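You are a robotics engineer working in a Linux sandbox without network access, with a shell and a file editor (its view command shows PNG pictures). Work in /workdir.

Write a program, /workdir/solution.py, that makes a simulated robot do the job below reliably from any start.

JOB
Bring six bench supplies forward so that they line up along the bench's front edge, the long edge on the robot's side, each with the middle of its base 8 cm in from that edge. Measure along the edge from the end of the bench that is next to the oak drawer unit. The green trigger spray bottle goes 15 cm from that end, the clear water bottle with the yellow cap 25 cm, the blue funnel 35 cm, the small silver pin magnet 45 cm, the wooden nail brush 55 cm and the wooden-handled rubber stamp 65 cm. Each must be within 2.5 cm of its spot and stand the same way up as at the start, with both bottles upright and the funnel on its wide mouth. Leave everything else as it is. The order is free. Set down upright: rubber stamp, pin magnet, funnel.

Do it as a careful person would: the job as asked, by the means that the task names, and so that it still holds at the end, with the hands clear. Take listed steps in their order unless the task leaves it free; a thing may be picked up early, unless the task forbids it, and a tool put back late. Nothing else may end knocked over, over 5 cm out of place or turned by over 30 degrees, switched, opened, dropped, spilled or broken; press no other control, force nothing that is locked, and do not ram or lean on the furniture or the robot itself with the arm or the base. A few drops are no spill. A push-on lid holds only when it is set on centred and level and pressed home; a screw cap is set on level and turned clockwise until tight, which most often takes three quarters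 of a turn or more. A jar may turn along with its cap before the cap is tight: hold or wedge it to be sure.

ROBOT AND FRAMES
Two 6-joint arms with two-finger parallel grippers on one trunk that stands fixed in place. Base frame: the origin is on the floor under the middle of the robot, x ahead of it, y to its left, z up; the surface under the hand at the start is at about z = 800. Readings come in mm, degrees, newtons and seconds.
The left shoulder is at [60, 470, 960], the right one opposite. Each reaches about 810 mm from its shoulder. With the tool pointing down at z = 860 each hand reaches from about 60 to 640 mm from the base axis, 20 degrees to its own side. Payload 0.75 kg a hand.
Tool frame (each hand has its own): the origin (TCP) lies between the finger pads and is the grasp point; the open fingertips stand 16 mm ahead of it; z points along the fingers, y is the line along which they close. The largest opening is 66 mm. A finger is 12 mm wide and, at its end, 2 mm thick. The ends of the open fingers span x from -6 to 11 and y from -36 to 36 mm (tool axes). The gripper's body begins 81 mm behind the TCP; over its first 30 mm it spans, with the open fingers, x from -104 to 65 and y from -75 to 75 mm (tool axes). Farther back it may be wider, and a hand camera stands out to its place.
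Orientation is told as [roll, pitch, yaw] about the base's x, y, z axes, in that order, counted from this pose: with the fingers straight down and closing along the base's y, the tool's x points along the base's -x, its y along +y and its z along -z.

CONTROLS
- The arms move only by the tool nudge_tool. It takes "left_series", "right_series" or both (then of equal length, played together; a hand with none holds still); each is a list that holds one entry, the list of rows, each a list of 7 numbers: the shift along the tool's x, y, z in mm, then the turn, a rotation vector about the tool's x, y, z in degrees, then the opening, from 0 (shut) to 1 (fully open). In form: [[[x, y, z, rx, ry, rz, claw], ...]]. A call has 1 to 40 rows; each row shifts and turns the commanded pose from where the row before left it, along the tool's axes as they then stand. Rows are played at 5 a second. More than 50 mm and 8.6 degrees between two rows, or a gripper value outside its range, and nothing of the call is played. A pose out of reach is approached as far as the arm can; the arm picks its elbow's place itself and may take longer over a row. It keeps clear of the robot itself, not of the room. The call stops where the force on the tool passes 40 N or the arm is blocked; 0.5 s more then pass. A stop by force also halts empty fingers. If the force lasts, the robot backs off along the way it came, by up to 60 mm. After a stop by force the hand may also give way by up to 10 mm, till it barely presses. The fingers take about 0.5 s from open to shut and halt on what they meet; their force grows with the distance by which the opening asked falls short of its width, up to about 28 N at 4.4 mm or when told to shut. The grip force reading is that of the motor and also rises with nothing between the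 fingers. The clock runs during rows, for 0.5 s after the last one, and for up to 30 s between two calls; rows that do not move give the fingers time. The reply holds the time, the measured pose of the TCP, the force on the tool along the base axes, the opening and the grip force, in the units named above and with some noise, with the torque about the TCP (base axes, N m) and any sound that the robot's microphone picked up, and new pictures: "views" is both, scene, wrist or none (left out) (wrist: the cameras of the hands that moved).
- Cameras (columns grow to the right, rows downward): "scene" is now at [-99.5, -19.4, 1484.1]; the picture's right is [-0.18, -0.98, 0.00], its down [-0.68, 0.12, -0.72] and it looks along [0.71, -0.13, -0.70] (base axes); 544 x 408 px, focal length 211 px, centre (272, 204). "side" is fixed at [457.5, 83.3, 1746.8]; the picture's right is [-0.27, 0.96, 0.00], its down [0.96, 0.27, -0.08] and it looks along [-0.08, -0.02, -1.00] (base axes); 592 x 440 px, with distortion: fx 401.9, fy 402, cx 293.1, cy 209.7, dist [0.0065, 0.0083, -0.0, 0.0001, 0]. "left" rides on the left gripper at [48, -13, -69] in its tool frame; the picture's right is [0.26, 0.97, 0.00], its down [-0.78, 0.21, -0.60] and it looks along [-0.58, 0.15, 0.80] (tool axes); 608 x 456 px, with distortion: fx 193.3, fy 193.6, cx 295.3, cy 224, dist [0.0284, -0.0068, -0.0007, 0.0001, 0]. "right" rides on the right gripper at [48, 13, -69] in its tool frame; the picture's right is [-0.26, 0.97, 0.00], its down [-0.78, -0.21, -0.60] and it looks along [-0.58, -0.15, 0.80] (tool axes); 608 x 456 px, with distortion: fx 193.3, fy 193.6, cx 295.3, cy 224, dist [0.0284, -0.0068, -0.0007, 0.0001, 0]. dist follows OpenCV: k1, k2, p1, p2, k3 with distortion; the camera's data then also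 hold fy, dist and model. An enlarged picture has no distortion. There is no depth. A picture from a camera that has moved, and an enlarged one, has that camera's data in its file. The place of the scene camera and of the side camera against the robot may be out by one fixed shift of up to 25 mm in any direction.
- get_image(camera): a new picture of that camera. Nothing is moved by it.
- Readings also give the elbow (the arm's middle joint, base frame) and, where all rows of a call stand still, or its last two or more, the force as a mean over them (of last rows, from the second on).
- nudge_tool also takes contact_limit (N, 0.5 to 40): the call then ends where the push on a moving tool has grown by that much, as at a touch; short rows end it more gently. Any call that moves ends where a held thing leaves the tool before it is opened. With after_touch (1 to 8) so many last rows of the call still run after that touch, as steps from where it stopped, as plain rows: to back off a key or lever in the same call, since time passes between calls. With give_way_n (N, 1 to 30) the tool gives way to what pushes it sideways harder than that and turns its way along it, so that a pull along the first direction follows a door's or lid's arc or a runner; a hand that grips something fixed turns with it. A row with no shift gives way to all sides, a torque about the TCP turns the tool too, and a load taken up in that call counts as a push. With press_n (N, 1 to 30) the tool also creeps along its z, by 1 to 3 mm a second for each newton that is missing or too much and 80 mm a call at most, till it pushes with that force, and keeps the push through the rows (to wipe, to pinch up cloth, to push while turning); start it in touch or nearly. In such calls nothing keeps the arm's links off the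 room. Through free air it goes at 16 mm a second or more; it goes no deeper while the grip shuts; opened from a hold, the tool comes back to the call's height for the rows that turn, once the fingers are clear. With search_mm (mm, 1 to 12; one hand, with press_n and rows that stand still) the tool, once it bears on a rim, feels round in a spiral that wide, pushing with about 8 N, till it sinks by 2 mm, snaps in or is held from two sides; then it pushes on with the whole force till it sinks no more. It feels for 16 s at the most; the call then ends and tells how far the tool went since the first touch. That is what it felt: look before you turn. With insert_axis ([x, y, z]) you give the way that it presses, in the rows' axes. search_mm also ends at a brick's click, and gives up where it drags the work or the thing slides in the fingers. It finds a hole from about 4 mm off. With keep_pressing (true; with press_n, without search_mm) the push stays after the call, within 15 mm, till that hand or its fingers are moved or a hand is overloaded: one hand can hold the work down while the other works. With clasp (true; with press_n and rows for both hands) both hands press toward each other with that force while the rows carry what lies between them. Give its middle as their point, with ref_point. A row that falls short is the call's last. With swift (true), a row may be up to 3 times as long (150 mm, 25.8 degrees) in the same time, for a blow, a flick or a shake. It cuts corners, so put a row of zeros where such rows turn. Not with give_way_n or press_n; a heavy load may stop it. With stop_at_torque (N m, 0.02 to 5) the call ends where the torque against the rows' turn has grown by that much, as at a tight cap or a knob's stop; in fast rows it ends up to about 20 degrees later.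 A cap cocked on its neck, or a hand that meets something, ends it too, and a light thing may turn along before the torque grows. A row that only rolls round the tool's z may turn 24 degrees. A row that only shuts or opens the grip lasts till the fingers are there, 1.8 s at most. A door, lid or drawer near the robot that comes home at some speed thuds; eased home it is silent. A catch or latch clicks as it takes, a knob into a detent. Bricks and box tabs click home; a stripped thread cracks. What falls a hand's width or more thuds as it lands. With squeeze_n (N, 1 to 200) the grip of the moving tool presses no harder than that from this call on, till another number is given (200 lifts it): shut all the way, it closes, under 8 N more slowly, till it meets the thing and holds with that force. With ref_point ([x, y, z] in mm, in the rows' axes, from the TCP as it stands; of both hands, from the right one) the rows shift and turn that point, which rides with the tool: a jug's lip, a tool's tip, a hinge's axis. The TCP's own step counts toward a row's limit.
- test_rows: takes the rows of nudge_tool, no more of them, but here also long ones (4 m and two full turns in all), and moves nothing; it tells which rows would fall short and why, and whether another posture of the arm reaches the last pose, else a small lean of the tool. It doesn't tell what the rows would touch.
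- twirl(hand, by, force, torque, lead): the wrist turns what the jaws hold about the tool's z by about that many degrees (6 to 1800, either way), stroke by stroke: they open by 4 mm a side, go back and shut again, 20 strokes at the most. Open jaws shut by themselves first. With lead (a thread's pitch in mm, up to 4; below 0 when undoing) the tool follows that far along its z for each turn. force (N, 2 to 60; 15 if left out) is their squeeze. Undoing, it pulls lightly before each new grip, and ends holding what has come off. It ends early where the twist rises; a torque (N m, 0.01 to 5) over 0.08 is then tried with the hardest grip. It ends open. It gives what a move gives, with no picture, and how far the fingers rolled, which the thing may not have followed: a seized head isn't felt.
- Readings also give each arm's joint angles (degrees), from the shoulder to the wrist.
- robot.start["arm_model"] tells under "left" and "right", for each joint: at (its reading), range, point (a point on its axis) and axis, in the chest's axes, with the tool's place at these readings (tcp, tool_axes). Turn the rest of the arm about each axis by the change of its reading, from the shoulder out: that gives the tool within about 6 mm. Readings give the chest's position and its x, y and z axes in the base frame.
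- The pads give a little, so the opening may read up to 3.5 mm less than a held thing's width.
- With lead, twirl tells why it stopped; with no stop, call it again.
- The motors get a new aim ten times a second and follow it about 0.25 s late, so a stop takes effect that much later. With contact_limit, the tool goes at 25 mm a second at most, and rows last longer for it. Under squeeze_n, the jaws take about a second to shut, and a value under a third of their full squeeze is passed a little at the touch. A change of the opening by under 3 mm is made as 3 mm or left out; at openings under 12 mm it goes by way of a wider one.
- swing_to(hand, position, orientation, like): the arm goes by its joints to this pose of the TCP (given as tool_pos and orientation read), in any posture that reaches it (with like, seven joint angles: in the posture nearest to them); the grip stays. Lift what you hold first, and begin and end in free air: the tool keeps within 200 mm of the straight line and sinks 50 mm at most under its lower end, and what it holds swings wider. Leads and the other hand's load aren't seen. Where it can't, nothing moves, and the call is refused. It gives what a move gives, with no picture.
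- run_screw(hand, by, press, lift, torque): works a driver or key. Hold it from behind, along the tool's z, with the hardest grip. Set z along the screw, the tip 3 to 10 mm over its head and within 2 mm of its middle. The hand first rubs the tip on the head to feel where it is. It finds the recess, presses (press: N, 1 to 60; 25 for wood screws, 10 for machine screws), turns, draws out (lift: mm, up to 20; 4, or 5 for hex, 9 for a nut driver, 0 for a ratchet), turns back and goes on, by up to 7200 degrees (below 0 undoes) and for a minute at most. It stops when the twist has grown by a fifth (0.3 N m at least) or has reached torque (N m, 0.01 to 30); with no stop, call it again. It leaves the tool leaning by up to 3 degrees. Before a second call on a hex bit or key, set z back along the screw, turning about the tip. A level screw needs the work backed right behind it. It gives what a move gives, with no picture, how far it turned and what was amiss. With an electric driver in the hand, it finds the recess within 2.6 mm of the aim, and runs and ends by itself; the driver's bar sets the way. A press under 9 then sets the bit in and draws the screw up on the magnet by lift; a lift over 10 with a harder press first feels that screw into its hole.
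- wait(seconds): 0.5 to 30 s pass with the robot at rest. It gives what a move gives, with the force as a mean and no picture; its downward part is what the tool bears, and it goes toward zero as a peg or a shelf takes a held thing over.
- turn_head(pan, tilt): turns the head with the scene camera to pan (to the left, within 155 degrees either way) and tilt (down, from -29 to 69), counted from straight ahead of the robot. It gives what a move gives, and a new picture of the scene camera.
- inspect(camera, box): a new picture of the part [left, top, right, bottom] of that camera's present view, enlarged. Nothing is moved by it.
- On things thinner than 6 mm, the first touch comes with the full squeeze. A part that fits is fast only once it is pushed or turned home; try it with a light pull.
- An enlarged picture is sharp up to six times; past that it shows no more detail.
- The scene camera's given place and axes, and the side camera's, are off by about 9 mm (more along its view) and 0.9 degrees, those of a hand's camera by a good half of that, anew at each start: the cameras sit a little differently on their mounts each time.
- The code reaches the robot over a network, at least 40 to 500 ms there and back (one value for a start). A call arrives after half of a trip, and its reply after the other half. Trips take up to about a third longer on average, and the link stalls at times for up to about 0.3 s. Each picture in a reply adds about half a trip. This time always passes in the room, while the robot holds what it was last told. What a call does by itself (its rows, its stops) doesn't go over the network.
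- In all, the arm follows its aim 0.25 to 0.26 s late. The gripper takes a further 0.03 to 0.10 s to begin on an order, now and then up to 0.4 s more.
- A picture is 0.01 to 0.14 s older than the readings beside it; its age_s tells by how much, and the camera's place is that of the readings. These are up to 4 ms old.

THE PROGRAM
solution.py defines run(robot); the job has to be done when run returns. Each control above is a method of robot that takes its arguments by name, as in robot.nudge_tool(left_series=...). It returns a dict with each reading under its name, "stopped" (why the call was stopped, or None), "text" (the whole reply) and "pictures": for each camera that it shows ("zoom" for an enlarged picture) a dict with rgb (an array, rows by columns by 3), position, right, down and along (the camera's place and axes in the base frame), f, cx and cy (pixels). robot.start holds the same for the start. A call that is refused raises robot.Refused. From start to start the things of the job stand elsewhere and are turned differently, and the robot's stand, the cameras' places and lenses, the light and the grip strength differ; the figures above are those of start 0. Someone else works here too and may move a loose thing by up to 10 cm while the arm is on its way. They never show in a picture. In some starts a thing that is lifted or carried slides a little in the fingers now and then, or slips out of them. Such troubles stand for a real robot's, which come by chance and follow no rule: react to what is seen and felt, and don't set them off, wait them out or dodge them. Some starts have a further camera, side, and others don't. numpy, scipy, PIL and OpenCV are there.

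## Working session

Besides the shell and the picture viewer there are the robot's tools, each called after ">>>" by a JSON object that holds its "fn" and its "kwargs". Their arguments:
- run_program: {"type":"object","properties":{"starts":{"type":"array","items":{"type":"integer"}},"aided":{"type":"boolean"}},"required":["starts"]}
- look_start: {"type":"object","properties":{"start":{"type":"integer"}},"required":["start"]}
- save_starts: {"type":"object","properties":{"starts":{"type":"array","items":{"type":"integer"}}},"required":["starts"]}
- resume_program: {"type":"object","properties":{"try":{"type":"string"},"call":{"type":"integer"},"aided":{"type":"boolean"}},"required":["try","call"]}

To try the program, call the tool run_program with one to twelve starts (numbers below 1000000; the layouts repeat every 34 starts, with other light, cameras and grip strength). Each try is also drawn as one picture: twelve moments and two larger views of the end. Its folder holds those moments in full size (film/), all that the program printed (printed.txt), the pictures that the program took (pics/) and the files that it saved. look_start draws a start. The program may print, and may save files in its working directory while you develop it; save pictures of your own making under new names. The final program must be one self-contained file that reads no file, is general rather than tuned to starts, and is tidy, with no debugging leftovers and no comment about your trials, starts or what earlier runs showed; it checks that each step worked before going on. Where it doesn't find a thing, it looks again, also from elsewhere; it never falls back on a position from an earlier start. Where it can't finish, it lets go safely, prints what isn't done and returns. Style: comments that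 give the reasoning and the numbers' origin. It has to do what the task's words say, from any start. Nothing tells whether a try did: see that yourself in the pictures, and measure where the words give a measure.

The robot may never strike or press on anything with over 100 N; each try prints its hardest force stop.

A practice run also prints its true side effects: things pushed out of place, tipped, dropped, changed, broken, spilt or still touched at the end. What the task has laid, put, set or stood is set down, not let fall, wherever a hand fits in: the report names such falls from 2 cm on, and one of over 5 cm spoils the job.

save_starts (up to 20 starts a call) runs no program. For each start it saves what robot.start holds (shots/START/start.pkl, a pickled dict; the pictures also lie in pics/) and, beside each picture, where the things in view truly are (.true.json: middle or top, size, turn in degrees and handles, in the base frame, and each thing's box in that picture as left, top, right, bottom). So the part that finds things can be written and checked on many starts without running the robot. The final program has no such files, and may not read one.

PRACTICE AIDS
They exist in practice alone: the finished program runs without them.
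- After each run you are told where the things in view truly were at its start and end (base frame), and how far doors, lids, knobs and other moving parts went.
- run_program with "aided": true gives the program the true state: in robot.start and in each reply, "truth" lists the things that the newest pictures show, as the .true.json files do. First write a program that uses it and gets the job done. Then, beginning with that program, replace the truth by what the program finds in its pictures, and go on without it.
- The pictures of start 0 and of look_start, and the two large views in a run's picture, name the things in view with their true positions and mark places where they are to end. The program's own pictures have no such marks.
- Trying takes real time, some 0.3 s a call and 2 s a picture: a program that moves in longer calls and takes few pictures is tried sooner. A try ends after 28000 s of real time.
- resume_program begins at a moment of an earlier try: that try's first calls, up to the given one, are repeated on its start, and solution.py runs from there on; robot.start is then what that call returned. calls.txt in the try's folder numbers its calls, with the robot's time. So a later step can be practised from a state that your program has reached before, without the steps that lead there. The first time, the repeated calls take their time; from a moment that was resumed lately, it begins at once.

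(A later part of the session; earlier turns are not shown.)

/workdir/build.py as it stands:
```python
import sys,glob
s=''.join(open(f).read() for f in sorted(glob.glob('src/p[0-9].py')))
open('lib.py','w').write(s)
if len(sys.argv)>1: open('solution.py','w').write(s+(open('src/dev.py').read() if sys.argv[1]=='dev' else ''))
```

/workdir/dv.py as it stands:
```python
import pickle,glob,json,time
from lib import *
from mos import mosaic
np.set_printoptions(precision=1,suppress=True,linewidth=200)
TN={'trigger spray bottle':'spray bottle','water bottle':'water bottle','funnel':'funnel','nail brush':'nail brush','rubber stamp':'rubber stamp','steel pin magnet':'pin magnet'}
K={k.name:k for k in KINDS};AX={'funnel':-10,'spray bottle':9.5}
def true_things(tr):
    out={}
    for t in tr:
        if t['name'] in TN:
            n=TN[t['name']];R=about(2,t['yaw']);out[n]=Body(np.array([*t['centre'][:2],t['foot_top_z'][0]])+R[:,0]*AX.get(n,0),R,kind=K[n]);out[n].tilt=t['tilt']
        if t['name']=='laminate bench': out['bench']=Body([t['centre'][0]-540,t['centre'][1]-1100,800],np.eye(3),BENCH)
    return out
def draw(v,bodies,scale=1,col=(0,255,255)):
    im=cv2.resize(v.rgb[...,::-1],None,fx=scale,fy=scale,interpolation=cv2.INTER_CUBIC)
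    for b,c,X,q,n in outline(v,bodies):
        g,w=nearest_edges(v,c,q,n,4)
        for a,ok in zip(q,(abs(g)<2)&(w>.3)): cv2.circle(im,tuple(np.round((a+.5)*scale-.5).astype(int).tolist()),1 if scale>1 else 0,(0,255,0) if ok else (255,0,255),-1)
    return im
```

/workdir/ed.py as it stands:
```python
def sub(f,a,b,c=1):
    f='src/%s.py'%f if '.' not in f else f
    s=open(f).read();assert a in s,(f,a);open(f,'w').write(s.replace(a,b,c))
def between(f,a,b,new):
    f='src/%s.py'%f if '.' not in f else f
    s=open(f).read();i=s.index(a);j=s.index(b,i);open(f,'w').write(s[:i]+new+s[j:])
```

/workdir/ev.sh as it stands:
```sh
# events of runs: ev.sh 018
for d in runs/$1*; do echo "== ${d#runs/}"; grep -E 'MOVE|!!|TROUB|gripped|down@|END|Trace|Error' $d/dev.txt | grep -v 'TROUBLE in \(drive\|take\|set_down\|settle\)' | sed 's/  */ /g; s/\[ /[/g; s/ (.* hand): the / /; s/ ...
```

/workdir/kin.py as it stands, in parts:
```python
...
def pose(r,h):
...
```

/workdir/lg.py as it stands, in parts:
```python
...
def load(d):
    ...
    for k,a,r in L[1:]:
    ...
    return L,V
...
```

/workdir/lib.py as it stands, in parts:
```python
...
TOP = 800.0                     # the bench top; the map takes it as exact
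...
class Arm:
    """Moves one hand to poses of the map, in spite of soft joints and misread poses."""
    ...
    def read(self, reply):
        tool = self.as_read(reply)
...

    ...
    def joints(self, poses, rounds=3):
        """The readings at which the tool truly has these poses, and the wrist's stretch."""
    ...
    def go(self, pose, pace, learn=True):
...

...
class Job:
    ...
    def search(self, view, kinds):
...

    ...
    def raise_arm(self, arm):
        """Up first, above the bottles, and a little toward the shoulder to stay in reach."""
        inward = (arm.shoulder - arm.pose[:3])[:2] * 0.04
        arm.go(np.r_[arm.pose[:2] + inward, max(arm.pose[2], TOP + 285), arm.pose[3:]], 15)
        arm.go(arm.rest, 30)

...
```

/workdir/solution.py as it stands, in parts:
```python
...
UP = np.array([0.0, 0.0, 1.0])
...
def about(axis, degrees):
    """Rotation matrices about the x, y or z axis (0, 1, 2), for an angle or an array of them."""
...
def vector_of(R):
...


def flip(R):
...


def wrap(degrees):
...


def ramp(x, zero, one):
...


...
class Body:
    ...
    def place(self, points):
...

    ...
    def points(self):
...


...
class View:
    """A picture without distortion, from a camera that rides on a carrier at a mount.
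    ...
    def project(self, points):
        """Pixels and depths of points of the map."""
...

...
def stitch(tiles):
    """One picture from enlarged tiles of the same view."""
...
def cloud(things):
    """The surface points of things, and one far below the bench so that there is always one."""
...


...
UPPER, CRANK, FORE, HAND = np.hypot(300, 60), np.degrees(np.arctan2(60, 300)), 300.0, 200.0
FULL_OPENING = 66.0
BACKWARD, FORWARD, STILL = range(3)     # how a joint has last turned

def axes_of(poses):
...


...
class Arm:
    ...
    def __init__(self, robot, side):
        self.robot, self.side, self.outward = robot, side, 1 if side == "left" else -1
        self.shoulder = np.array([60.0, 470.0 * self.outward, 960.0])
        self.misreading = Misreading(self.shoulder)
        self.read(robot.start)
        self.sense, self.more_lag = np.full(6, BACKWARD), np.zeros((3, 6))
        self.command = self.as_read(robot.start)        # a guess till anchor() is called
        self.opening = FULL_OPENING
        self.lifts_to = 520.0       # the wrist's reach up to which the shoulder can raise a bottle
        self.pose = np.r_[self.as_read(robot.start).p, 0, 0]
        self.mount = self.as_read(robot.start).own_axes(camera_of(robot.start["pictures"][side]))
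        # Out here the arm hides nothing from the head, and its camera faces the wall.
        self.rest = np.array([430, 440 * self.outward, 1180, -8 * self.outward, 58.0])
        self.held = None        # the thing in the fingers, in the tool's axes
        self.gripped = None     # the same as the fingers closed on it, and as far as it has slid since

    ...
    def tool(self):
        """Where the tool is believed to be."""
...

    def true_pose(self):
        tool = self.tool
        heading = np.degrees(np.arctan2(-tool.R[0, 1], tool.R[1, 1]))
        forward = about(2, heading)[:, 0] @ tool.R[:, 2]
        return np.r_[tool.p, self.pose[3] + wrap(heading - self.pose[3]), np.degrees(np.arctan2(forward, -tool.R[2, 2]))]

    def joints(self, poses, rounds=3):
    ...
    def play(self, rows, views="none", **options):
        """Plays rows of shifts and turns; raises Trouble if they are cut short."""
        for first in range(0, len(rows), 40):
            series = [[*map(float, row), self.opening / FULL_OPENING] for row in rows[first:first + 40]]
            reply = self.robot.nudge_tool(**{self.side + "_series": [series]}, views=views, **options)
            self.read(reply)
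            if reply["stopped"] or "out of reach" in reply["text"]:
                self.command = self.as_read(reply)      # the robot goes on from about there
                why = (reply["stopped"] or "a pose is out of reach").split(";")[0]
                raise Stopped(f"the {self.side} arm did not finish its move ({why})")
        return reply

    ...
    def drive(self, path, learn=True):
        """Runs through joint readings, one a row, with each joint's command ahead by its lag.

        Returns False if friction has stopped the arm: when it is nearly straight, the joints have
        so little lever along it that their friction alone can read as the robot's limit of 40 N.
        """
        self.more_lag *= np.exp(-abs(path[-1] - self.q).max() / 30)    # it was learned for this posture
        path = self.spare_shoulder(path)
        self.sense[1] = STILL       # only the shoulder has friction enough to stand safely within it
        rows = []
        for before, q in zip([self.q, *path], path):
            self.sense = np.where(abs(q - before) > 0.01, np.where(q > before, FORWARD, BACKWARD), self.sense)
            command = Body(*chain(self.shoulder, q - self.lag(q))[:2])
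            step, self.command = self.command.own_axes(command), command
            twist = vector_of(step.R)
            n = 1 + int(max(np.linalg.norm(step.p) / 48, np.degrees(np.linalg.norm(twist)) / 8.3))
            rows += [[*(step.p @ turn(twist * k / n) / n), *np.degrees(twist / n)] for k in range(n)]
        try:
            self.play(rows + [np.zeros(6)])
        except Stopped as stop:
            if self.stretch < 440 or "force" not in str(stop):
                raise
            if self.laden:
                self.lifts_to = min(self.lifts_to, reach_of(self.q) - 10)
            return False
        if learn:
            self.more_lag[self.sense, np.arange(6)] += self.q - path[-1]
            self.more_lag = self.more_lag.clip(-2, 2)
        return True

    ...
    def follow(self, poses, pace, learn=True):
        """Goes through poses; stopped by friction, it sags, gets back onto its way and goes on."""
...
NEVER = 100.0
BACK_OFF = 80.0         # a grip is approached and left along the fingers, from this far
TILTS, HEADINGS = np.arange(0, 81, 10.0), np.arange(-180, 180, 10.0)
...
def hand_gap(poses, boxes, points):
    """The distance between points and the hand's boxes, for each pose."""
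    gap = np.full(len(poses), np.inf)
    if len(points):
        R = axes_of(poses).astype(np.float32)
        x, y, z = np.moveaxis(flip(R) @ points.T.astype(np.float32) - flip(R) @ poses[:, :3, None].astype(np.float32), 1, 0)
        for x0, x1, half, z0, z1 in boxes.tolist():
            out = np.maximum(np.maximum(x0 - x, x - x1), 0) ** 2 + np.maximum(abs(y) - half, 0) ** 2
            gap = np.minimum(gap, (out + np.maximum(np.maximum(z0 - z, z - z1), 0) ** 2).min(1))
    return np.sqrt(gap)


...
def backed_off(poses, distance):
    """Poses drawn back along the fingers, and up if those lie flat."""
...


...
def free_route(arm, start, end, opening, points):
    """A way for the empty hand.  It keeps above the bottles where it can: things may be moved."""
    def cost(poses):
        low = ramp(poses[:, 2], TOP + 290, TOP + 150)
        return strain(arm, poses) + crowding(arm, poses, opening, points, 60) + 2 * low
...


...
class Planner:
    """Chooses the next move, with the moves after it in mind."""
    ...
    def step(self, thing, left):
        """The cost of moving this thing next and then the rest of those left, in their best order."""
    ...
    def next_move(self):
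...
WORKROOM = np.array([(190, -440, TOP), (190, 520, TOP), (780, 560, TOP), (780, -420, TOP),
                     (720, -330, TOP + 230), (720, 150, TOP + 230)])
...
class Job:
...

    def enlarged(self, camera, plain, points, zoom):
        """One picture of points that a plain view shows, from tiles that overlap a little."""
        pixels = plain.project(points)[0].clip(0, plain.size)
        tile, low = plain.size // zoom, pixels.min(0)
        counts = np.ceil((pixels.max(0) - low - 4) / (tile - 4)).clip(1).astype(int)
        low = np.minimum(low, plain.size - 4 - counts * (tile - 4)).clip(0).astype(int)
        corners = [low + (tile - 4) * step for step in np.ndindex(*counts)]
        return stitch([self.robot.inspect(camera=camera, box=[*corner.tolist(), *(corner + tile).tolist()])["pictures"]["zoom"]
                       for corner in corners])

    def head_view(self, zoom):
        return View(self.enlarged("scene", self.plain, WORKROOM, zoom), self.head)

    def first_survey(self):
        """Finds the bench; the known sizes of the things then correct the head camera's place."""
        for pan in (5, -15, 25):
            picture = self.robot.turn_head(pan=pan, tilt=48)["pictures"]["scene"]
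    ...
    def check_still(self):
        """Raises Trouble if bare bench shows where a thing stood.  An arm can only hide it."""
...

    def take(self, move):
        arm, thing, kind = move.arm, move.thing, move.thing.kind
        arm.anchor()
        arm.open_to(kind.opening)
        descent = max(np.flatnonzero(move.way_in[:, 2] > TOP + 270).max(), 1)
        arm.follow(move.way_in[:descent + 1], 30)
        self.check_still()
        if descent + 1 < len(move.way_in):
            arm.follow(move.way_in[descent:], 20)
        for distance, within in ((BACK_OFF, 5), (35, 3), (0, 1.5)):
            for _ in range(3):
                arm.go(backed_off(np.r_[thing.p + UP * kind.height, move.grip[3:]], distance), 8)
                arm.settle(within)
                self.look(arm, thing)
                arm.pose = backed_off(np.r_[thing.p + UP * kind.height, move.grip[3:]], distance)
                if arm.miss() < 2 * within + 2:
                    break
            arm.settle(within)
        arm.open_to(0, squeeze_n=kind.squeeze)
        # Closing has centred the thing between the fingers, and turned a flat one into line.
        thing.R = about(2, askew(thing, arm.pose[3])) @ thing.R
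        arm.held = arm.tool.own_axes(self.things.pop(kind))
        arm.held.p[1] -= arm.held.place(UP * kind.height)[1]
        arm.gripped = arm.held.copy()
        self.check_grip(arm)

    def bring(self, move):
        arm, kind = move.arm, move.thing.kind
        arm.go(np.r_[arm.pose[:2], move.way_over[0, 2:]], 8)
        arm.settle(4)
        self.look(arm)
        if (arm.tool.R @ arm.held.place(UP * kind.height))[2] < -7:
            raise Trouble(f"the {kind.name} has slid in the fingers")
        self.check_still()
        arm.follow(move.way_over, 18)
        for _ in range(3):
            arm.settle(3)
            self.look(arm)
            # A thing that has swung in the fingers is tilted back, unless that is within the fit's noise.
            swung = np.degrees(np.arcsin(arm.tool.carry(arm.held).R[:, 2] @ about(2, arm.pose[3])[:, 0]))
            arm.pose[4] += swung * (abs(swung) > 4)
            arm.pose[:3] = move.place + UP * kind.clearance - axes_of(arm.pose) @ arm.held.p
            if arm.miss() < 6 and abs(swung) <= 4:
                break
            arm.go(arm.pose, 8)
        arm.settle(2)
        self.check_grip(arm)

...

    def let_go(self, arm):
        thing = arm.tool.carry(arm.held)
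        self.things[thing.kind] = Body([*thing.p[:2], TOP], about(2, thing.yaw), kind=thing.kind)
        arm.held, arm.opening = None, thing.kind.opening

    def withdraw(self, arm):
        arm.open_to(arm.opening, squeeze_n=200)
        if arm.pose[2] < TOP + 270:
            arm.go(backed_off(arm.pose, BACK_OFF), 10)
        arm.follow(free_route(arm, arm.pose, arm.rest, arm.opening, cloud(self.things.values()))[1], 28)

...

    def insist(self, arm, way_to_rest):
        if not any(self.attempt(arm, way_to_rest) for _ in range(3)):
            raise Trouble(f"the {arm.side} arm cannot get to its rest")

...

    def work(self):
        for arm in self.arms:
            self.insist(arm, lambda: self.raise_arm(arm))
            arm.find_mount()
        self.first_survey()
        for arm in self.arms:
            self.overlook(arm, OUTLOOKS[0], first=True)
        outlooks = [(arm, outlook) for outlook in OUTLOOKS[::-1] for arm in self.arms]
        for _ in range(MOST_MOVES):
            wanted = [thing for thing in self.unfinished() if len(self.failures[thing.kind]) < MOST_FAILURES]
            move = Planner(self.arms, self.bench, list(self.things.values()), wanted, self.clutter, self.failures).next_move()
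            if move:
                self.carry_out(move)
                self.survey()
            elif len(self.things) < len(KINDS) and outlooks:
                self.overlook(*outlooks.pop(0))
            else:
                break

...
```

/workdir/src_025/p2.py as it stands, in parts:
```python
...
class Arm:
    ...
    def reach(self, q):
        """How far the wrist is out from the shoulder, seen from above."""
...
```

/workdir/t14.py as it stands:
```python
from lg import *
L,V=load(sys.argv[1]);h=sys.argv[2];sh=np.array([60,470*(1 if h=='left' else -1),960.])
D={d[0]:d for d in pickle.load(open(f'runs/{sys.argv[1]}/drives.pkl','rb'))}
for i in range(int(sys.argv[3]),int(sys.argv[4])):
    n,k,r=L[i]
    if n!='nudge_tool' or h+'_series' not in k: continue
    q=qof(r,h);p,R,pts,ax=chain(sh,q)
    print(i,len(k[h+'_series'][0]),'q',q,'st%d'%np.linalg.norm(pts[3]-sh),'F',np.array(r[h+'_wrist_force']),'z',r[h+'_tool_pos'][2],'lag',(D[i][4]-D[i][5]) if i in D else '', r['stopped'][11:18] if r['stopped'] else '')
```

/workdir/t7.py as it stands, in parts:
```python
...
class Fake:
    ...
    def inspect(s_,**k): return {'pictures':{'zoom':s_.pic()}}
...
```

>>> {"fn": "run_program", "kwargs": {"starts": [4095,4093,4108,4097,4101,4111,4086,4129]}}

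```text
start 4095: the program ran to its end; ended at 425 s after 248 calls; force stops 0; side effects: none; picture: runs/027_start4095/film.png
truly, at the start (base frame, mm): nail brush middle [477.0, 128.0, 817.0], turned -90.0 degrees; laminate bench middle [860.0, 750.0, 400.0], turned -90.0 degrees; rubber stamp middle [540.0, 287.0, 839.0], turned -90.0 degrees; steel pin magnet middle [530.0, 175.0, 813.0], turned 42.0 degrees; trigger spray bottle middle [505.0, -181.0, 912.0], turned -90.0 degrees; water bottle middle [600.0, -10.0, 906.0], turned -90.0 degrees; funnel middle [700.0, 120.0, 862.0], turned -90.0 degrees; spray bottle trigger middle [505.0, -150.0, 980.0], turned to -0.0 degrees (shut 0.0, open 20.0); lid middle [600.0, -10.0, 1010.0], turned -90.0 degrees
truly, at the end (base frame, mm): nail brush middle [401.0, 200.0, 817.0], turned -120.0 degrees; laminate bench middle [860.0, 750.0, 400.0], turned -90.0 degrees; rubber stamp middle [403.0, 297.0, 839.0], turned -90.0 degrees; steel pin magnet middle [401.0, 105.0, 813.0], turned 32.0 degrees; trigger spray bottle middle [399.0, -202.0, 912.0], turned -90.0 degrees; water bottle middle [405.0, -96.0, 906.0], turned -149.0 degrees; funnel middle [393.0, 4.0, 862.0], turned -140.0 degrees; spray bottle trigger middle [399.0, -171.0, 980.0], turned to -0.0 degrees (shut 0.0, open 20.0); lid middle [405.0, -96.0, 1010.0], turned -149.0 degrees; big amethyst cluster middle [662.0, 527.0, 829.0], turned -90.0 degrees
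truly, parts that move: spray bottle trigger turns from 0 (shut) to 20 (open) degrees: -0 at the start, -0 to -0 on the way, -0 at the end

start 4093: the program ran to its end; ended at 513 s after 271 calls; force stops 0; side effects: none; picture: runs/027_start4093/film.png
truly, at the start (base frame, mm): nail brush middle [363.0, 58.0, 817.0], turned -90.0 degrees; laminate bench middle [810.0, 750.0, 400.0], turned -90.0 degrees; rubber stamp middle [531.0, 232.0, 839.0], turned -90.0 degrees; steel pin magnet middle [531.0, 158.0, 813.0], turned -23.0 degrees; trigger spray bottle middle [630.0, -146.0, 912.0], turned -90.0 degrees; water bottle middle [493.0, -53.0, 906.0], turned -89.0 degrees; funnel middle [650.0, 120.0, 862.0], turned -90.0 degrees; lid middle [493.0, -53.0, 1010.0], turned -89.0 degrees; spray bottle trigger middle [630.0, -115.0, 980.0], turned to -0.0 degrees (shut 0.0, open 20.0)
truly, at the end (base frame, mm): nail brush middle [351.0, 197.0, 817.0], turned -90.0 degrees; laminate bench middle [810.0, 750.0, 400.0], turned -90.0 degrees; rubber stamp middle [354.0, 298.0, 839.0], turned 179.0 degrees; steel pin magnet middle [351.0, 104.0, 813.0], turned -82.0 degrees; trigger spray bottle middle [345.0, -189.0, 912.0], turned -59.0 degrees; water bottle middle [351.0, -99.0, 906.0], turned -99.0 degrees; funnel middle [343.0, -5.0, 862.0], turned -140.0 degrees; spray bottle trigger middle [330.0, -163.0, 980.0], turned to -0.0 degrees (shut 0.0, open 20.0); lid middle [351.0, -99.0, 1010.0], turned -99.0 degrees; big amethyst cluster middle [612.0, 527.0, 829.0], turned -90.0 degrees; pale amethyst middle [659.0, 509.0, 829.0], turned -90.0 degrees; long dark amethyst middle [655.0, 559.0, 824.0], turned -90.0 degrees
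truly, parts that move: spray bottle trigger turns from 0 (shut) to 20 (open) degrees: -0 at the start, -0 to -0 on the way, -0 at the end; ultrasonic bath timer knob turns from 0 (shut) to 270 (open) degrees: 0 at the start, 0 to 0 on the way, 0 at the end; ultrasonic bath power button slides from 0 (shut) to 2 (open) mm: -0 at the start, -0 to -0 on the way, -0 at the end
Setback: the pin magnet has been moved.

start 4108: the program ran to its end; ended at 491 s after 291 calls; force stops 0; side effects: none; picture: runs/027_start4108/film.png
truly, at the start (base frame, mm): nail brush middle [481.0, 19.0, 817.0], turned -90.0 degrees; laminate bench middle [810.0, 700.0, 400.0], turned -90.0 degrees; rubber stamp middle [589.0, 298.0, 839.0], turned -90.0 degrees; steel pin magnet middle [439.0, 118.0, 813.0], turned 21.0 degrees; trigger spray bottle middle [633.0, -151.0, 912.0], turned -90.0 degrees; water bottle middle [550.0, -60.0, 906.0], turned -90.0 degrees; funnel middle [650.0, 70.0, 862.0], turned -90.0 degrees; lid middle [550.0, -60.0, 1010.0], turned -90.0 degrees; spray bottle trigger middle [633.0, -120.0, 980.0], turned to -0.0 degrees (shut 0.0, open 20.0); big amethyst cluster middle [612.0, 477.0, 829.0], turned -90.0 degrees; pale amethyst middle [659.0, 459.0, 829.0], turned -90.0 degrees; long dark amethyst middle [655.0, 509.0, 824.0], turned -90.0 degrees
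truly, at the end (base frame, mm): nail brush middle [349.0, 145.0, 817.0], turned -90.0 degrees; laminate bench middle [810.0, 700.0, 400.0], turned -90.0 degrees; rubber stamp middle [351.0, 249.0, 839.0], turned -90.0 degrees; steel pin magnet middle [352.0, 52.0, 813.0], turned 22.0 degrees; trigger spray bottle middle [361.0, -251.0, 912.0], turned -170.0 degrees; water bottle middle [351.0, -160.0, 906.0], turned -90.0 degrees; funnel middle [344.0, -55.0, 862.0], turned -140.0 degrees; spray bottle trigger middle [391.0, -246.0, 980.0], turned to -0.0 degrees (shut 0.0, open 20.0); lid middle [351.0, -160.0, 1010.0], turned -90.0 degrees; big amethyst cluster middle [612.0, 477.0, 829.0], turned -90.0 degrees; pale amethyst middle [659.0, 459.0, 829.0], turned -90.0 degrees; bismuth crystal middle [622.0, 556.0, 816.0], turned -90.0 degrees; long dark amethyst middle [655.0, 509.0, 824.0], turned -90.0 degrees; green bismuth note middle [624.0, 570.0, 808.0], its own corners [[601.0, 593.0, 809.0], [596.0, 551.0, 808.0], [648.0, 543.0, 808.0], [646.0, 598.0, 808.0]], 100% lying open; peach stilbite on basalt middle [618.0, 632.0, 820.0], turned -90.0 degrees; alabaster slab middle [659.0, 570.0, 814.0], turned -90.0 degrees
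truly, parts that move: spray bottle trigger turns from 0 (shut) to 20 (open) degrees: -0 at the start, -0 to -0 on the way, -0 at the end; ultrasonic bath timer knob turns from 0 (shut) to 270 (open) degrees: 0 at the start, 0 to 0 on the way, 0 at the end

start 4097: the program ran to its end; ended at 420 s after 241 calls; force stops 0; side effects: none; picture: runs/027_start4097/film.png
truly, at the start (base frame, mm): nail brush middle [415.0, 89.0, 817.0], turned -90.0 degrees; laminate bench middle [810.0, 800.0, 400.0], turned -90.0 degrees; rubber stamp middle [603.0, 379.0, 839.0], turned -90.0 degrees; steel pin magnet middle [518.0, 144.0, 813.0], turned 27.0 degrees; trigger spray bottle middle [447.0, -124.0, 912.0], turned -90.0 degrees; water bottle middle [619.0, 10.0, 906.0], turned 90.0 degrees; funnel middle [650.0, 170.0, 862.0], turned -90.0 degrees; spray bottle trigger middle [447.0, -93.0, 980.0], turned to -0.0 degrees (shut 0.0, open 20.0); lid middle [619.0, 10.0, 1010.0], turned 90.0 degrees; big amethyst cluster middle [612.0, 577.0, 829.0], turned -90.0 degrees
truly, at the end (base frame, mm): nail brush middle [351.0, 249.0, 817.0], turned -90.0 degrees; laminate bench middle [810.0, 800.0, 400.0], turned -90.0 degrees; rubber stamp middle [354.0, 349.0, 839.0], turned -90.0 degrees; steel pin magnet middle [351.0, 152.0, 813.0], turned 6.0 degrees; trigger spray bottle middle [357.0, -147.0, 912.0], turned -131.0 degrees; water bottle middle [351.0, -53.0, 906.0], turned 120.0 degrees; funnel middle [361.0, 48.0, 862.0], turned -40.0 degrees; spray bottle trigger middle [377.0, -124.0, 980.0], turned to -0.0 degrees (shut 0.0, open 20.0); big amethyst cluster middle [612.0, 577.0, 829.0], turned -90.0 degrees; lid middle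 [351.0, -53.0, 1010.0], turned 120.0 degrees; pale amethyst middle [659.0, 559.0, 829.0], turned -90.0 degrees
truly, parts that move: spray bottle trigger turns from 0 (shut) to 20 (open) degrees: -0 at the start, -0 to -0 on the way, -0 at the end

start 4101: the program ran to its end; ended at 423 s after 290 calls; force stops 1, the hardest at 40 N; side effects: none; picture: runs/027_start4101/film.png
truly, at the start (base frame, mm): nail brush middle [455.0, 158.0, 817.0], turned -90.0 degrees; laminate bench middle [860.0, 800.0, 400.0], turned -90.0 degrees; rubber stamp middle [541.0, 350.0, 839.0], turned -90.0 degrees; steel pin magnet middle [501.0, 234.0, 813.0], turned 133.0 degrees; trigger spray bottle middle [568.0, -130.0, 912.0], turned -90.0 degrees; water bottle middle [617.0, 35.0, 906.0], turned 1.0 degrees; funnel middle [700.0, 170.0, 862.0], turned -90.0 degrees; spray bottle trigger middle [568.0, -99.0, 980.0], turned to -0.0 degrees (shut 0.0, open 20.0); lid middle [617.0, 35.0, 1010.0], turned 1.0 degrees
truly, at the end (base frame, mm): nail brush middle [402.0, 246.0, 817.0], turned -89.0 degrees; laminate bench middle [860.0, 800.0, 400.0], turned -90.0 degrees; rubber stamp middle [403.0, 346.0, 839.0], turned -90.0 degrees; steel pin magnet middle [400.0, 153.0, 813.0], turned 134.0 degrees; trigger spray bottle middle [414.0, -149.0, 912.0], turned -160.0 degrees; water bottle middle [405.0, -58.0, 906.0], turned -80.0 degrees; funnel middle [411.0, 45.0, 862.0], turned -41.0 degrees; spray bottle trigger middle [443.0, -139.0, 980.0], turned to -0.0 degrees (shut 0.0, open 20.0); lid middle [405.0, -58.0, 1010.0], turned -80.0 degrees
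truly, parts that move: spray bottle trigger turns from 0 (shut) to 20 (open) degrees: -0 at the start, -0 to -0 on the way, -0 at the end

start 4111: the program ran to its end; ended at 529 s after 292 calls; force stops 0; side effects: none; picture: runs/027_start4111/film.png
truly, at the start (base frame, mm): nail brush middle [454.0, 129.0, 817.0], turned -90.0 degrees; laminate bench middle [810.0, 800.0, 400.0], turned -90.0 degrees; rubber stamp middle [467.0, 287.0, 839.0], turned -90.0 degrees; steel pin magnet middle [603.0, 300.0, 813.0], turned -173.0 degrees; trigger spray bottle middle [618.0, -77.0, 912.0], turned -90.0 degrees; water bottle middle [550.0, 40.0, 906.0], turned -90.0 degrees; funnel middle [650.0, 170.0, 862.0], turned -90.0 degrees; lid middle [550.0, 40.0, 1010.0], turned -90.0 degrees; spray bottle trigger middle [618.0, -46.0, 980.0], turned to -0.0 degrees (shut 0.0, open 20.0); measuring jug middle [750.0, -170.0, 872.0], turned -90.0 degrees
truly, at the end (base frame, mm): nail brush middle [352.0, 248.0, 817.0], turned -80.0 degrees; laminate bench middle [810.0, 800.0, 400.0], turned -90.0 degrees; rubber stamp middle [351.0, 350.0, 839.0], turned -90.0 degrees; steel pin magnet middle [351.0, 151.0, 813.0], turned -144.0 degrees; trigger spray bottle middle [361.0, -151.0, 912.0], turned -160.0 degrees; water bottle middle [347.0, -58.0, 906.0], turned -91.0 degrees; funnel middle [343.0, 47.0, 862.0], turned -139.0 degrees; spray bottle trigger middle [390.0, -140.0, 980.0], turned to -0.0 degrees (shut 0.0, open 20.0); lid middle [347.0, -58.0, 1010.0], turned -91.0 degrees; big amethyst cluster middle [612.0, 577.0, 829.0], turned -90.0 degrees; pale amethyst middle [659.0, 559.0, 829.0], turned -90.0 degrees
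truly, parts that move: spray bottle trigger turns from 0 (shut) to 20 (open) degrees: -0 at the start, -0 to -0 on the way, -0 at the end; ultrasonic bath timer knob turns from 0 (shut) to 270 (open) degrees: 0 at the start, 0 to 0 on the way, 0 at the end

start 4086: the program ran to its end; ended at 414 s after 249 calls; force stops 0; side effects: none; picture: runs/027_start4086/film.png
truly, at the start (base frame, mm): nail brush middle [564.0, 19.0, 817.0], turned -90.0 degrees; laminate bench middle [860.0, 800.0, 400.0], turned -90.0 degrees; rubber stamp middle [618.0, 328.0, 839.0], turned -90.0 degrees; steel pin magnet middle [553.0, 296.0, 813.0], turned 108.0 degrees; trigger spray bottle middle [518.0, -123.0, 912.0], turned -90.0 degrees; water bottle middle [627.0, 48.0, 906.0], turned 180.0 degrees; funnel middle [700.0, 170.0, 862.0], turned -90.0 degrees; lid middle [627.0, 48.0, 1010.0], turned 180.0 degrees; big amethyst cluster middle [662.0, 577.0, 829.0], turned -90.0 degrees
truly, at the end (base frame, mm): nail brush middle [408.0, 242.0, 817.0], turned 9.0 degrees; laminate bench middle [860.0, 800.0, 400.0], turned -90.0 degrees; rubber stamp middle [405.0, 343.0, 839.0], turned -91.0 degrees; steel pin magnet middle [402.0, 149.0, 813.0], turned 109.0 degrees; trigger spray bottle middle [408.0, -149.0, 912.0], turned -150.0 degrees; water bottle middle [400.0, -56.0, 906.0], turned -170.0 degrees; funnel middle [409.0, 49.0, 862.0], turned -40.0 degrees; spray bottle trigger middle [435.0, -133.0, 980.0], turned to -0.0 degrees (shut 0.0, open 20.0); lid middle [400.0, -56.0, 1010.0], turned -170.0 degrees; big amethyst cluster middle [662.0, 577.0, 829.0], turned -90.0 degrees; pale amethyst middle [709.0, 559.0, 829.0], turned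 -90.0 degrees
truly, parts that move: spray bottle trigger turns from 0 (shut) to 20 (open) degrees: -0 at the start, -0 to -0 on the way, -0 at the end

start 4129: the program ran to its end; ended at 490 s after 299 calls; force stops 0; side effects: none; picture: runs/027_start4129/film.png
truly, at the start (base frame, mm): nail brush middle [477.0, 128.0, 817.0], turned -90.0 degrees; laminate bench middle [860.0, 750.0, 400.0], turned -90.0 degrees; rubber stamp middle [540.0, 287.0, 839.0], turned -90.0 degrees; steel pin magnet middle [530.0, 175.0, 813.0], turned 42.0 degrees; trigger spray bottle middle [505.0, -181.0, 912.0], turned -90.0 degrees; water bottle middle [600.0, -10.0, 906.0], turned -90.0 degrees; funnel middle [700.0, 120.0, 862.0], turned -90.0 degrees; spray bottle trigger middle [505.0, -150.0, 980.0], turned to -0.0 degrees (shut 0.0, open 20.0); lid middle [600.0, -10.0, 1010.0], turned -90.0 degrees
truly, at the end (base frame, mm): nail brush middle [402.0, 199.0, 817.0], turned -105.0 degrees; laminate bench middle [860.0, 750.0, 400.0], turned -90.0 degrees; rubber stamp middle [403.0, 302.0, 839.0], turned -170.0 degrees; steel pin magnet middle [401.0, 107.0, 813.0], turned 22.0 degrees; trigger spray bottle middle [400.0, -196.0, 912.0], turned -91.0 degrees; water bottle middle [408.0, -102.0, 906.0], turned -150.0 degrees; funnel middle [394.0, 0.0, 862.0], turned -135.0 degrees; spray bottle trigger middle [400.0, -166.0, 980.0], turned to -0.0 degrees (shut 0.0, open 20.0); lid middle [408.0, -102.0, 1010.0], turned -150.0 degrees; big amethyst cluster middle [662.0, 527.0, 829.0], turned -90.0 degrees
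truly, parts that move: spray bottle trigger turns from 0 (shut) to 20 (open) degrees: -0 at the start, -0 to -0 on the way, -0 at the end
Setback: the right arm did not finish its move (stopped in row 8 (right hand): the held thing left the tool).
```

```bash
cd /workdir && bash ev.sh 027; python3 t33.py 027; grep -E 'MOVE|down@' runs/027_start4129/dev.txt | sed 's/  */ /g; s/\[ /[/g' | cut -c1-150
```

```text
== 027_start4086
END t 412.4 calls 250 real 437 rss 194
== 027_start4093
END t 509.1 calls 272 real 503 rss 193
== 027_start4095
END t 422.2 calls 249 real 438 rss 195
== 027_start4097
END t 418 calls 242 real 441 rss 194
== 027_start4101
 |!! call 10 row 3 force
END t 421.1 calls 291 real 450 rss 239
== 027_start4108
END t 488.7 calls 292 real 494 rss 195
== 027_start4111
END t 526 calls 293 real 515 rss 193
== 027_start4129
MOVE@70 t118 spray bottle right [502.1 -196.4 1008 90 30 ] -> [398.3 -213 1043 90 30 ] cost 0.7 | gripped w 23.7 |!! call 87 row 8 held thing left the tool
END t 488.4 calls 300 real 489 rss 203
027_4086 l545>549
027_4093 r503>376 r518>399
027_4095 l559>558
027_4097 l564>569
027_4101 l542>541
027_4108 r505>306 r539>543 r499>240
027_4111 l504>473 r549>549 r500>304
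027_4129 l559>558
MOVE@31 t57 nail brush left [471.7 120.5 825. -100. 10. ] -> [395.4 192. 839. -110. 10. ] cost 1.3
 down@61 z -1.5 calls 3
MOVE@70 t118 spray bottle right [502.1 -196.4 1008. 90. 30. ] -> [398.3 -213. 1043. 90. 30. ] cost 0.7
MOVE@96 t160 spray bottle right [501.4 -198.1 1008. 90. 60. ] -> [398.3 -213. 1043. 90. 60. ] cost 2.2
 down@127 z 1.2 calls 4
MOVE@136 t222 rubber stamp left [532.5 278.9 860. -10. 20. ] -> [394.7 292. 874. -90. 20. ] cost 1.1
 down@170 z 2.8 calls 2
MOVE@179 t291 pin magnet left [523.1 167.5 828. -70. 10. ] -> [396.1 95. 842. -90. 10. ] cost 1.2
 down@212 z -2.3 calls 3
MOVE@221 t357 funnel left [692.2 122.6 900. -50. 60. ] -> [396.8 -2. 914. -100. 60. ] cost 4.8
 down@250 z 0.1 calls 5
MOVE@259 t423 water bottle left [594.5 -16.3 1007. -40. 60. ] -> [397.6 -111. 1042. -100. 60. ] cost 9.6
 down@290 z -2.2 calls 3
```

View /workdir/runs/027_start4129/film.png

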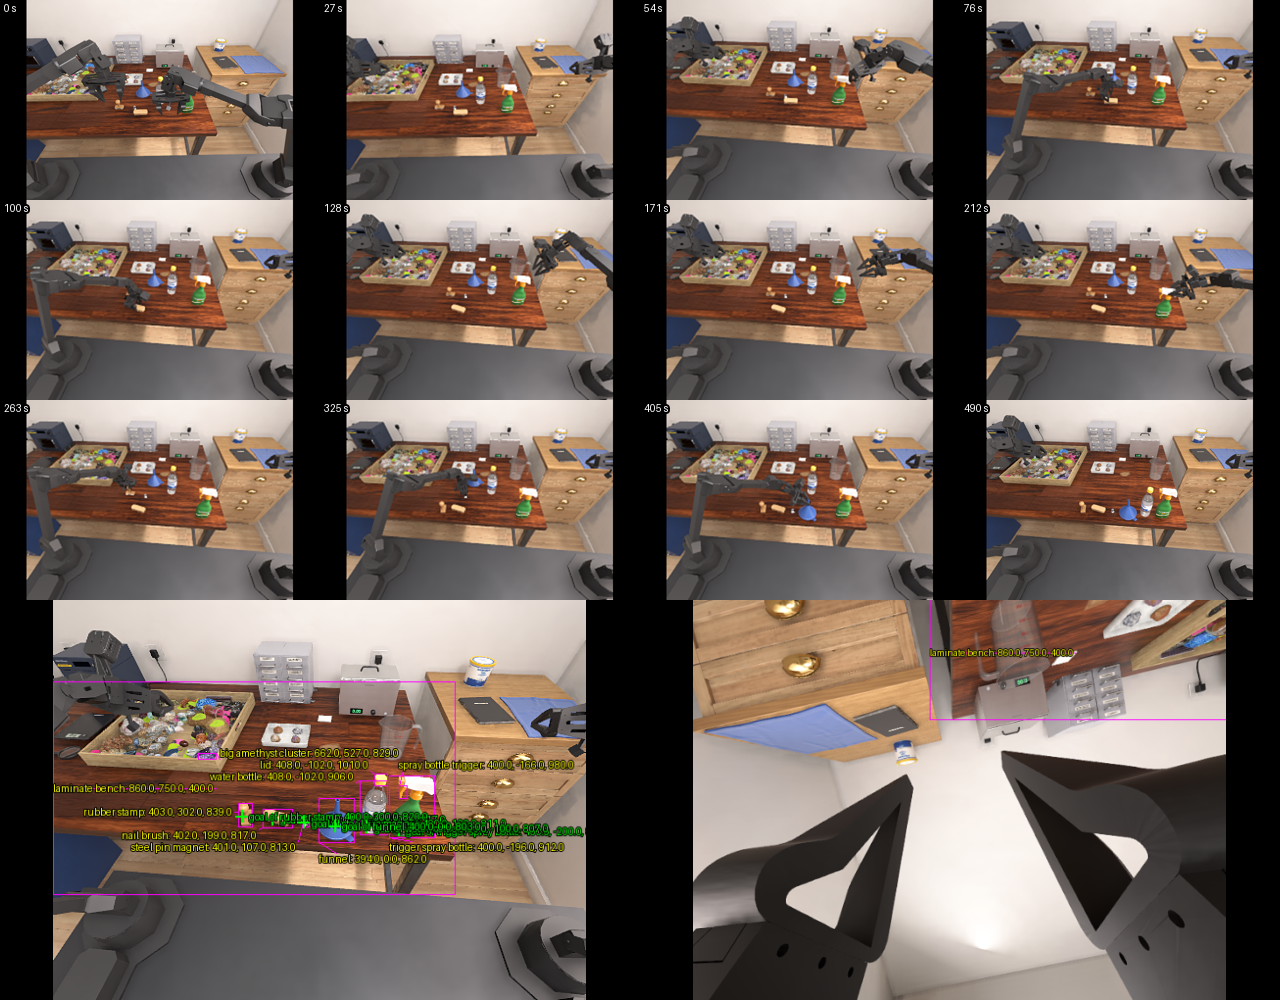

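```bash
cd /workdir && python3 t14.py 027_start4101 right 1 16 | sed 's/  */ /g'; python3 - <<'E'
from lg import *
L,V=load('027_start4101')
print(L[0][2]['right_tool_pos'],L[0][2]['right_joint angles'],L[0][2]['left_tool_pos'])
for i in (10,): print(i,L[i][2]['text'][-500:],'\n', np.array(L[i][1].get('right_series') or L[i][1].get('left_series'))[0].round(1)[:6])
import glob
a=np.array([np.r_[(s:=pickle.load(open(f'shots/{k}/start.pkl','rb')))['left_tool_pos'],s['right_tool_pos']] for k in range(34)])
print(a.min(0),a.max(0))
E
```

```text
9 9 q [ 55.9 34.8 31.3 -0.2 112.5 55.8] st596 F [-17.9 -27.3 -17.2] z 1094.1 lag [ 0.1 -1.4 1.3 -0.1 -0.6 0. ] 
10 29 q [ 55.8 33. 32.8 -0.4 111.6 55.4] st595 F [-14.2 -21.3 -15.4] z 1102.7 lag row 3 (
11 29 q [ 1.2 -29.2 112.9 9.7 39.2 -10.5] st383 F [12.5 1.2 9.4] z 1177.4 lag [-0.4 1.2 0.1 1.3 0.2 -0.6] 
12 3 q [ 1.1 -29.3 113.1 9.1 39. -10. ] st382 F [ 6. -2.2 0.1] z 1176.7 lag 
13 1 q [ 1.2 -29.3 113.1 9. 39. -10. ] st382 F [ 8. -2.2 -0.6] z 1176.8 lag 
14 3 q [ 1. -29.4 113.1 10. 39.1 -11.1] st382 F [ 5.4 2.5 -1.3] z 1177.1 lag 
15 1 q [ 1. -29.4 113.1 10. 39.1 -11.1] st382 F [ 5.9 1.6 -1. ] z 1177.2 lag 
[352.1, -38.1, 1016.5] [55.9, 37.3, 0.0, 42.4, 0.1, 101.2, 55.8] [397.2, 325.8, 1098.4]
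10 force: 0.0
right_joint angles: [55.8, 33.0, 0.0, 32.8, -0.4, 111.6, 55.4]
right_elbow: [180.0, -294.1, 1179.0]
right joints allow a turn about the tool's z of: [120.0, -230.0]
chest position: [-0.0, 0.0, 959.8]
chest axes: [[1.0, 0.0, 0.0], [0.0, 1.0, 0.0], [0.0, 0.0, 1.0]]
head pan, tilt: [4.6, 50.2]
stops so far: 1, the hardest at 40 N
stopped in row 3 (right hand): the force on the tool passed its limit at 40 N (the readings are from after the stop); the commanded pose is now the measured one 
 [[  2.5  -8.4 -25.8  -2.6  -2.3  -0.    1. ]
 [ -1.6  -4.4  -1.4   0.   -0.7  -0.1   1. ]
 [ -2.   -6.7  -1.7   0.   -1.   -0.1   1. ]
 [ -1.7  -7.1  -1.3   0.1  -1.1  -0.2   1. ]
 [ -1.3  -7.6  -0.9   0.1  -1.1  -0.2   1. ]
 [ -1.2  -8.2  -0.7   0.1  -1.1  -0.3   1. ]]
[ 262.4  105.9 1018.   270.1 -142.  1015.8] [ 411.3  340.7 1135.3  354.    -6.9 1091.2]
```

```bash
cd /workdir && cat > t34.py <<'E'
# things that changed place between surveys without a grip
import glob,re,numpy as np
for d in sorted(glob.glob('runs/01[2-9]_*')+glob.glob('runs/02[5-9]_*')+glob.glob('runs/03*')):
    try: T=open(d+'/dev.txt').read().split('\n')
    except: continue
    last=None;mv=None;g=False;n=0
    for l in T:
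        if l.startswith('MOVE'): mv=l.split()[2][:5];g=False;n+=1
        if 'gripped' in l: g=True
        m=re.search(r'target d\[\s*(-?[\d.]+)\s+(-?[\d.]+)',l)
        if m and np.hypot(float(m[1]),float(m[2]))>15: print(d[5:],n,mv,'followed',m[1],m[2])
        if l.startswith('survey'):
            cur={k:np.array([int(a),int(b)]) for k,a,b in re.findall(r'(spray|water|funne|rubbe|nail |pin m) \[\s*(-?\d+)\s+(-?\d+)\]',l)}
            if last:
                for k in cur:
                    if k in last and np.linalg.norm(cur[k]-last[k])>12 and not (g and k[:3]==mv[:3]): print(d[5:],n,mv,'|',k,last[k],cur[k]-last[k])
            last=cur
E
python3 t34.py; python3 - <<'E'
from lg import *
for k in range(34):
    s=pickle.load(open(f'shots/{k}/start.pkl','rb'))
    class FR: start=s
    o=[]
    for h in('left','right'):
        a=Arm(FR,h);p=np.r_[a.pose[:2],max(a.pose[2],1085),0,25.];q,st=a.joints(np.linspace(a.pose,p,6));o+=[st[0].round(),st.max().round(),st[-1].round()]
    if max(o)>560: print(k,np.array(o))
E
```

```text
018_start1035 2 nail | nail  [155 478] [18 76]
019_start2045 2 pin | pin m [209 471] [-24 -82]
025_start3073 1 nail | nail  [ 93 409] [-38  68]
026_start3075 4 pin | pin m [207 524] [-22 -50]
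026_start3077 3 pin | pin m [245 444] [-13  98]
026_start3091 1 nail | nail  [184 429] [ 54 -12]
026_start3092 2 nail | nail  [240 507] [62 64]
027_start4093 3 rubbe | pin m [260 508] [-97  11]
3 [506. 506. 459. 578. 578. 553.]
8 [449. 449. 403. 563. 563. 551.]
12 [486. 486. 433. 598. 598. 586.]
17 [469. 469. 409. 565. 565. 542.]
18 [497. 497. 453. 593. 593. 581.]
20 [485. 485. 426. 577. 577. 574.]
21 [457. 457. 424. 582. 582. 546.]
30 [457. 457. 407. 603. 603. 591.]
31 [456. 456. 419. 579. 579. 559.]
```

```bash
cd /workdir && python3 - <<'E'
from ed import *
sub('p4','''        """Up first, above the bottles, and a little toward the shoulder to stay in reach."""
        inward = (arm.shoulder - arm.pose[:3])[:2] * 0.04
        arm.go(np.r_[arm.pose[:2] + inward, max(arm.pose[2], TOP + 285), arm.pose[3:]], 15)
''','''        """Up first, above the bottles; the hand leans meanwhile, so that the arm need not stretch."""
        x, y, z, heading, tilt = arm.pose
        arm.go(np.array([x, y, max(z, TOP + 285), heading, max(tilt, 25)]), 15)
''')
E
awk 'length>120{print FILENAME":"FNR": "$0}' src/p[0-4].py; python3 -m pyflakes lib.py 2>&1 | head
```

```text
src/p1.py:115:                 drawn.append((np.inf if colour == "top" else depth.mean(), body, colour, points[hull], pixels[hull], depth[hull]))
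src/p2.py:26:     poses[..., :2] = (shoulder + about(2, places[..., 0])[..., 0] * places[..., 1:2] + HAND * axes_of(poses)[..., 2])[..., :2]
src/p2.py:164:         return np.r_[tool.p, self.pose[3] + wrap(heading - self.pose[3]), np.degrees(np.arctan2(forward, -tool.R[2, 2]))]
src/p3.py:33:         x, y, z = np.moveaxis(flip(R) @ points.T.astype(np.float32) - flip(R) @ poses[:, :3, None].astype(np.float32), 1, 0)
src/p3.py:281:                 into, way_in = free_route(arm, arm.rest, backed_off(grip, BACK_OFF), thing.kind.opening, cloud(self.things))
src/p4.py:36:         return stitch([self.robot.inspect(camera=camera, box=[*corner.tolist(), *(corner + tile).tolist()])["pictures"]["zoom"]
src/p4.py:276:             move = Planner(self.arms, self.bench, list(self.things.values()), wanted, self.clutter, self.failures).next_move()
python3.13: No module named pyflakes
```

```bash
cd /workdir && cat > ch11.py <<'E'
from ed import *
sub('p1','''                drawn.append((np.inf if colour == "top" else depth.mean(), body, colour, points[hull], pixels[hull], depth[hull]))
''','''                distance = np.inf if colour == "top" else depth.mean()
                drawn.append((distance, body, colour, points[hull], pixels[hull], depth[hull]))
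''')
sub('p2','''    poses[..., :2] = (shoulder + about(2, places[..., 0])[..., 0] * places[..., 1:2] + HAND * axes_of(poses)[..., 2])[..., :2]
''','''    wrist = shoulder + about(2, places[..., 0])[..., 0] * places[..., 1:2]
    poses[..., :2] = (wrist + HAND * axes_of(poses)[..., 2])[..., :2]
''')
sub('p2','''        forward = about(2, heading)[:, 0] @ tool.R[:, 2]
        return np.r_[tool.p, self.pose[3] + wrap(heading - self.pose[3]), np.degrees(np.arctan2(forward, -tool.R[2, 2]))]
''','''        tilt = np.degrees(np.arctan2(about(2, heading)[:, 0] @ tool.R[:, 2], -tool.R[2, 2]))
        return np.r_[tool.p, self.pose[3] + wrap(heading - self.pose[3]), tilt]
''')
sub('p3','''        R = axes_of(poses).astype(np.float32)
        x, y, z = np.moveaxis(flip(R) @ points.T.astype(np.float32) - flip(R) @ poses[:, :3, None].astype(np.float32), 1, 0)
''','''        into_tool, origins = flip(axes_of(poses)).astype(np.float32), poses[:, :3, None].astype(np.float32)
        x, y, z = np.moveaxis(into_tool @ points.T.astype(np.float32) - into_tool @ origins, 1, 0)
''')
sub('p3','''                into, way_in = free_route(arm, arm.rest, backed_off(grip, BACK_OFF), thing.kind.opening, cloud(self.things))
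''','''                before = backed_off(grip, BACK_OFF)
                into, way_in = free_route(arm, arm.rest, before, thing.kind.opening, cloud(self.things))
''')
sub('p4','''        return stitch([self.robot.inspect(camera=camera, box=[*corner.tolist(), *(corner + tile).tolist()])["pictures"]["zoom"]
                       for corner in corners])

    def head_view(self, zoom):
        return View(self.enlarged("scene", self.plain, WORKROOM, zoom), self.head)
''','''        boxes = [np.r_[corner, corner + tile].tolist() for corner in corners]
        return View(stitch([self.robot.inspect(camera="scene", box=box)["pictures"]["zoom"] for box in boxes]), self.head)
''')
sub('p4','''    def enlarged(self, camera, plain, points, zoom):
        """One picture of points that a plain view shows, from tiles that overlap a little."""
        pixels = plain.project(points)[0].clip(0, plain.size)
        tile, low = plain.size // zoom, pixels.min(0)
''','''    def head_view(self, zoom):
        """An enlarged view of the arms' workroom, from tiles that overlap by 4 pixels."""
        size = self.plain.size
        pixels = self.plain.project(WORKROOM)[0].clip(0, size)
        tile, low = size // zoom, pixels.min(0)
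''')
sub('p4','low = np.minimum(low, plain.size - 4','low = np.minimum(low, size - 4')
sub('p4','''        boxes = [np.r_[corner, corner + tile].tolist() for corner in corners]
        return View(stitch([self.robot.inspect(camera="scene", box=box)["pictures"]["zoom"] for box in boxes]), self.head)
''','''        replies = [self.robot.inspect(camera="scene", box=np.r_[corner, corner + tile].tolist()) for corner in corners]
        return View(stitch([reply["pictures"]["zoom"] for reply in replies]), self.head)
''')
sub('p4','''            move = Planner(self.arms, self.bench, list(self.things.values()), wanted, self.clutter, self.failures).next_move()
''','''            planner = Planner(self.arms, self.bench, list(self.things.values()), wanted, self.clutter, self.failures)
            move = planner.next_move()
''')
# named heights and the origin of numbers
sub('p3','''BACK_OFF = 80.0 ''','''ABOVE_ALL = TOP + 285   # from here the fingertips pass 40 mm over the spray bottle, the tallest thing
BACK_OFF = 80.0 ''')
sub('p3','ramp(poses[:, 2], TOP + 290, TOP + 150)','ramp(poses[:, 2], ABOVE_ALL + 5, TOP + 150)')
sub('p4','move.way_in[:, 2] > TOP + 270','move.way_in[:, 2] > ABOVE_ALL - 15')
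sub('p4','arm.pose[2] < TOP + 270','arm.pose[2] < ABOVE_ALL - 15')
sub('p4','max(z, TOP + 285)','max(z, ABOVE_ALL)')
sub('p2','''BACKWARD, FORWARD, STILL''','''STRETCHED = 440.0       # from the shoulder to the wrist: beyond this the elbow's lever shrinks fast
BACKWARD, FORWARD, STILL''')
sub('p2','self.stretch < 440','self.stretch < STRETCHED')
sub('p2','''        self.lifts_to = 520.0       # the wrist's reach up to which the shoulder can raise a bottle
''','''        # Up to this reach of the wrist, raising a bottle by the shoulder reads as less than 40 N.
        self.lifts_to = 520.0
''')
sub('p2','''            twist = vector_of(step.R)
''','''            twist = vector_of(step.R)       # a row may take 50 mm and 8.6 degrees
''')
sub('p2','''        """Plays rows of shifts and turns; raises Trouble if they are cut short."""''','''        """Plays rows of shifts and turns, 40 to a call; raises Stopped if they are cut short."""''')
sub('p4','''        arm.follow(move.way_in[:descent + 1], 30)
        self.check_still()
''','''        arm.follow(move.way_in[:descent + 1], 30)
        self.check_still()      # while the hand is still above everything
''')
sub('p4','''        for distance, within in ((BACK_OFF, 5), (35, 3), (0, 1.5)):
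''','''        # The nearer the hand comes, the better its camera tells the rest of the way.
        for distance, within in ((BACK_OFF, 5), (35, 3), (0, 1.5)):
''')
sub('p4','''        if (arm.tool.R @ arm.held.place(UP * kind.height))[2] < -7:
''','''        if (arm.tool.R @ arm.held.place(UP * kind.height))[2] < -7:       # half a light thing's clearance
''')
sub('p4','''    def take(self, move):
''','''    def take(self, move):
        """Brings the open fingers round the thing and shuts them."""
''')
sub('p4','''    def bring(self, move):
''','''    def bring(self, move):
        """Lifts the thing and carries it till its base hangs level, just over its place."""
''')
sub('p4','''    def let_go(self, arm):
''','''    def let_go(self, arm):
        """Enters the thing in the map where it now stands; the fingers open as the arm withdraws."""
''')
sub('p4','''    def insist(self, arm, way_to_rest):
''','''    def insist(self, arm, way_to_rest):
        """Nothing can go on while an arm is in the way, so its way to its rest is tried thrice."""
''')
sub('p4','''    def work(self):
''','''    def work(self):
        """Moves one thing at a time, each time from a fresh map, till none is left or none can be."""
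''')
E
python3 ch11.py && python3 build.py final && awk 'length>120' solution.py; python3 - <<'E'
import ast,sys
src=open('/workdir/solution.py').read();t=ast.parse(src)
import re,collections
names=[n.name for n in ast.walk(t) if isinstance(n,(ast.FunctionDef,ast.ClassDef))]+[x.id for n in t.body if isinstance(n,ast.Assign) for tg in n.targets for x in ast.walk(tg) if isinstance(x,ast.Name)]
print([n for n in names if len(re.findall(r'\b'+n+r'\b',src))<2])
attrs=set(re.findall(r'self\.(\w+)',src)); print([a for a in attrs if len(re.findall(r'\.'+a+r'\b',src))<2 and 'def '+a not in src])
print(len(src.split('\n')))
E
grep -n -i -E 'trial|start|run[s ]|earlier' solution.py | grep '#\|"""' 
```

```text
['run']
[]
1546
167:# The bench top, from its near corner by the drawer unit: x runs inward, y along the front edge.
376:        if colour == "finger":          # the wedge's back runs into the rest of the finger
754:        self.command = self.as_read(robot.start)        # a guess till anchor() is called
852:        """Runs through joint readings, one a row, with each joint's command ahead by its lag.
882:        """Joint readings along poses, at most pace mm a row, with a gentle start and end."""
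1074:    """A way for a thing that is gripped at the start, as low over the bench as can be."""
1085:    # A bottle that starts and ends far out keeps its reach on the way.
```

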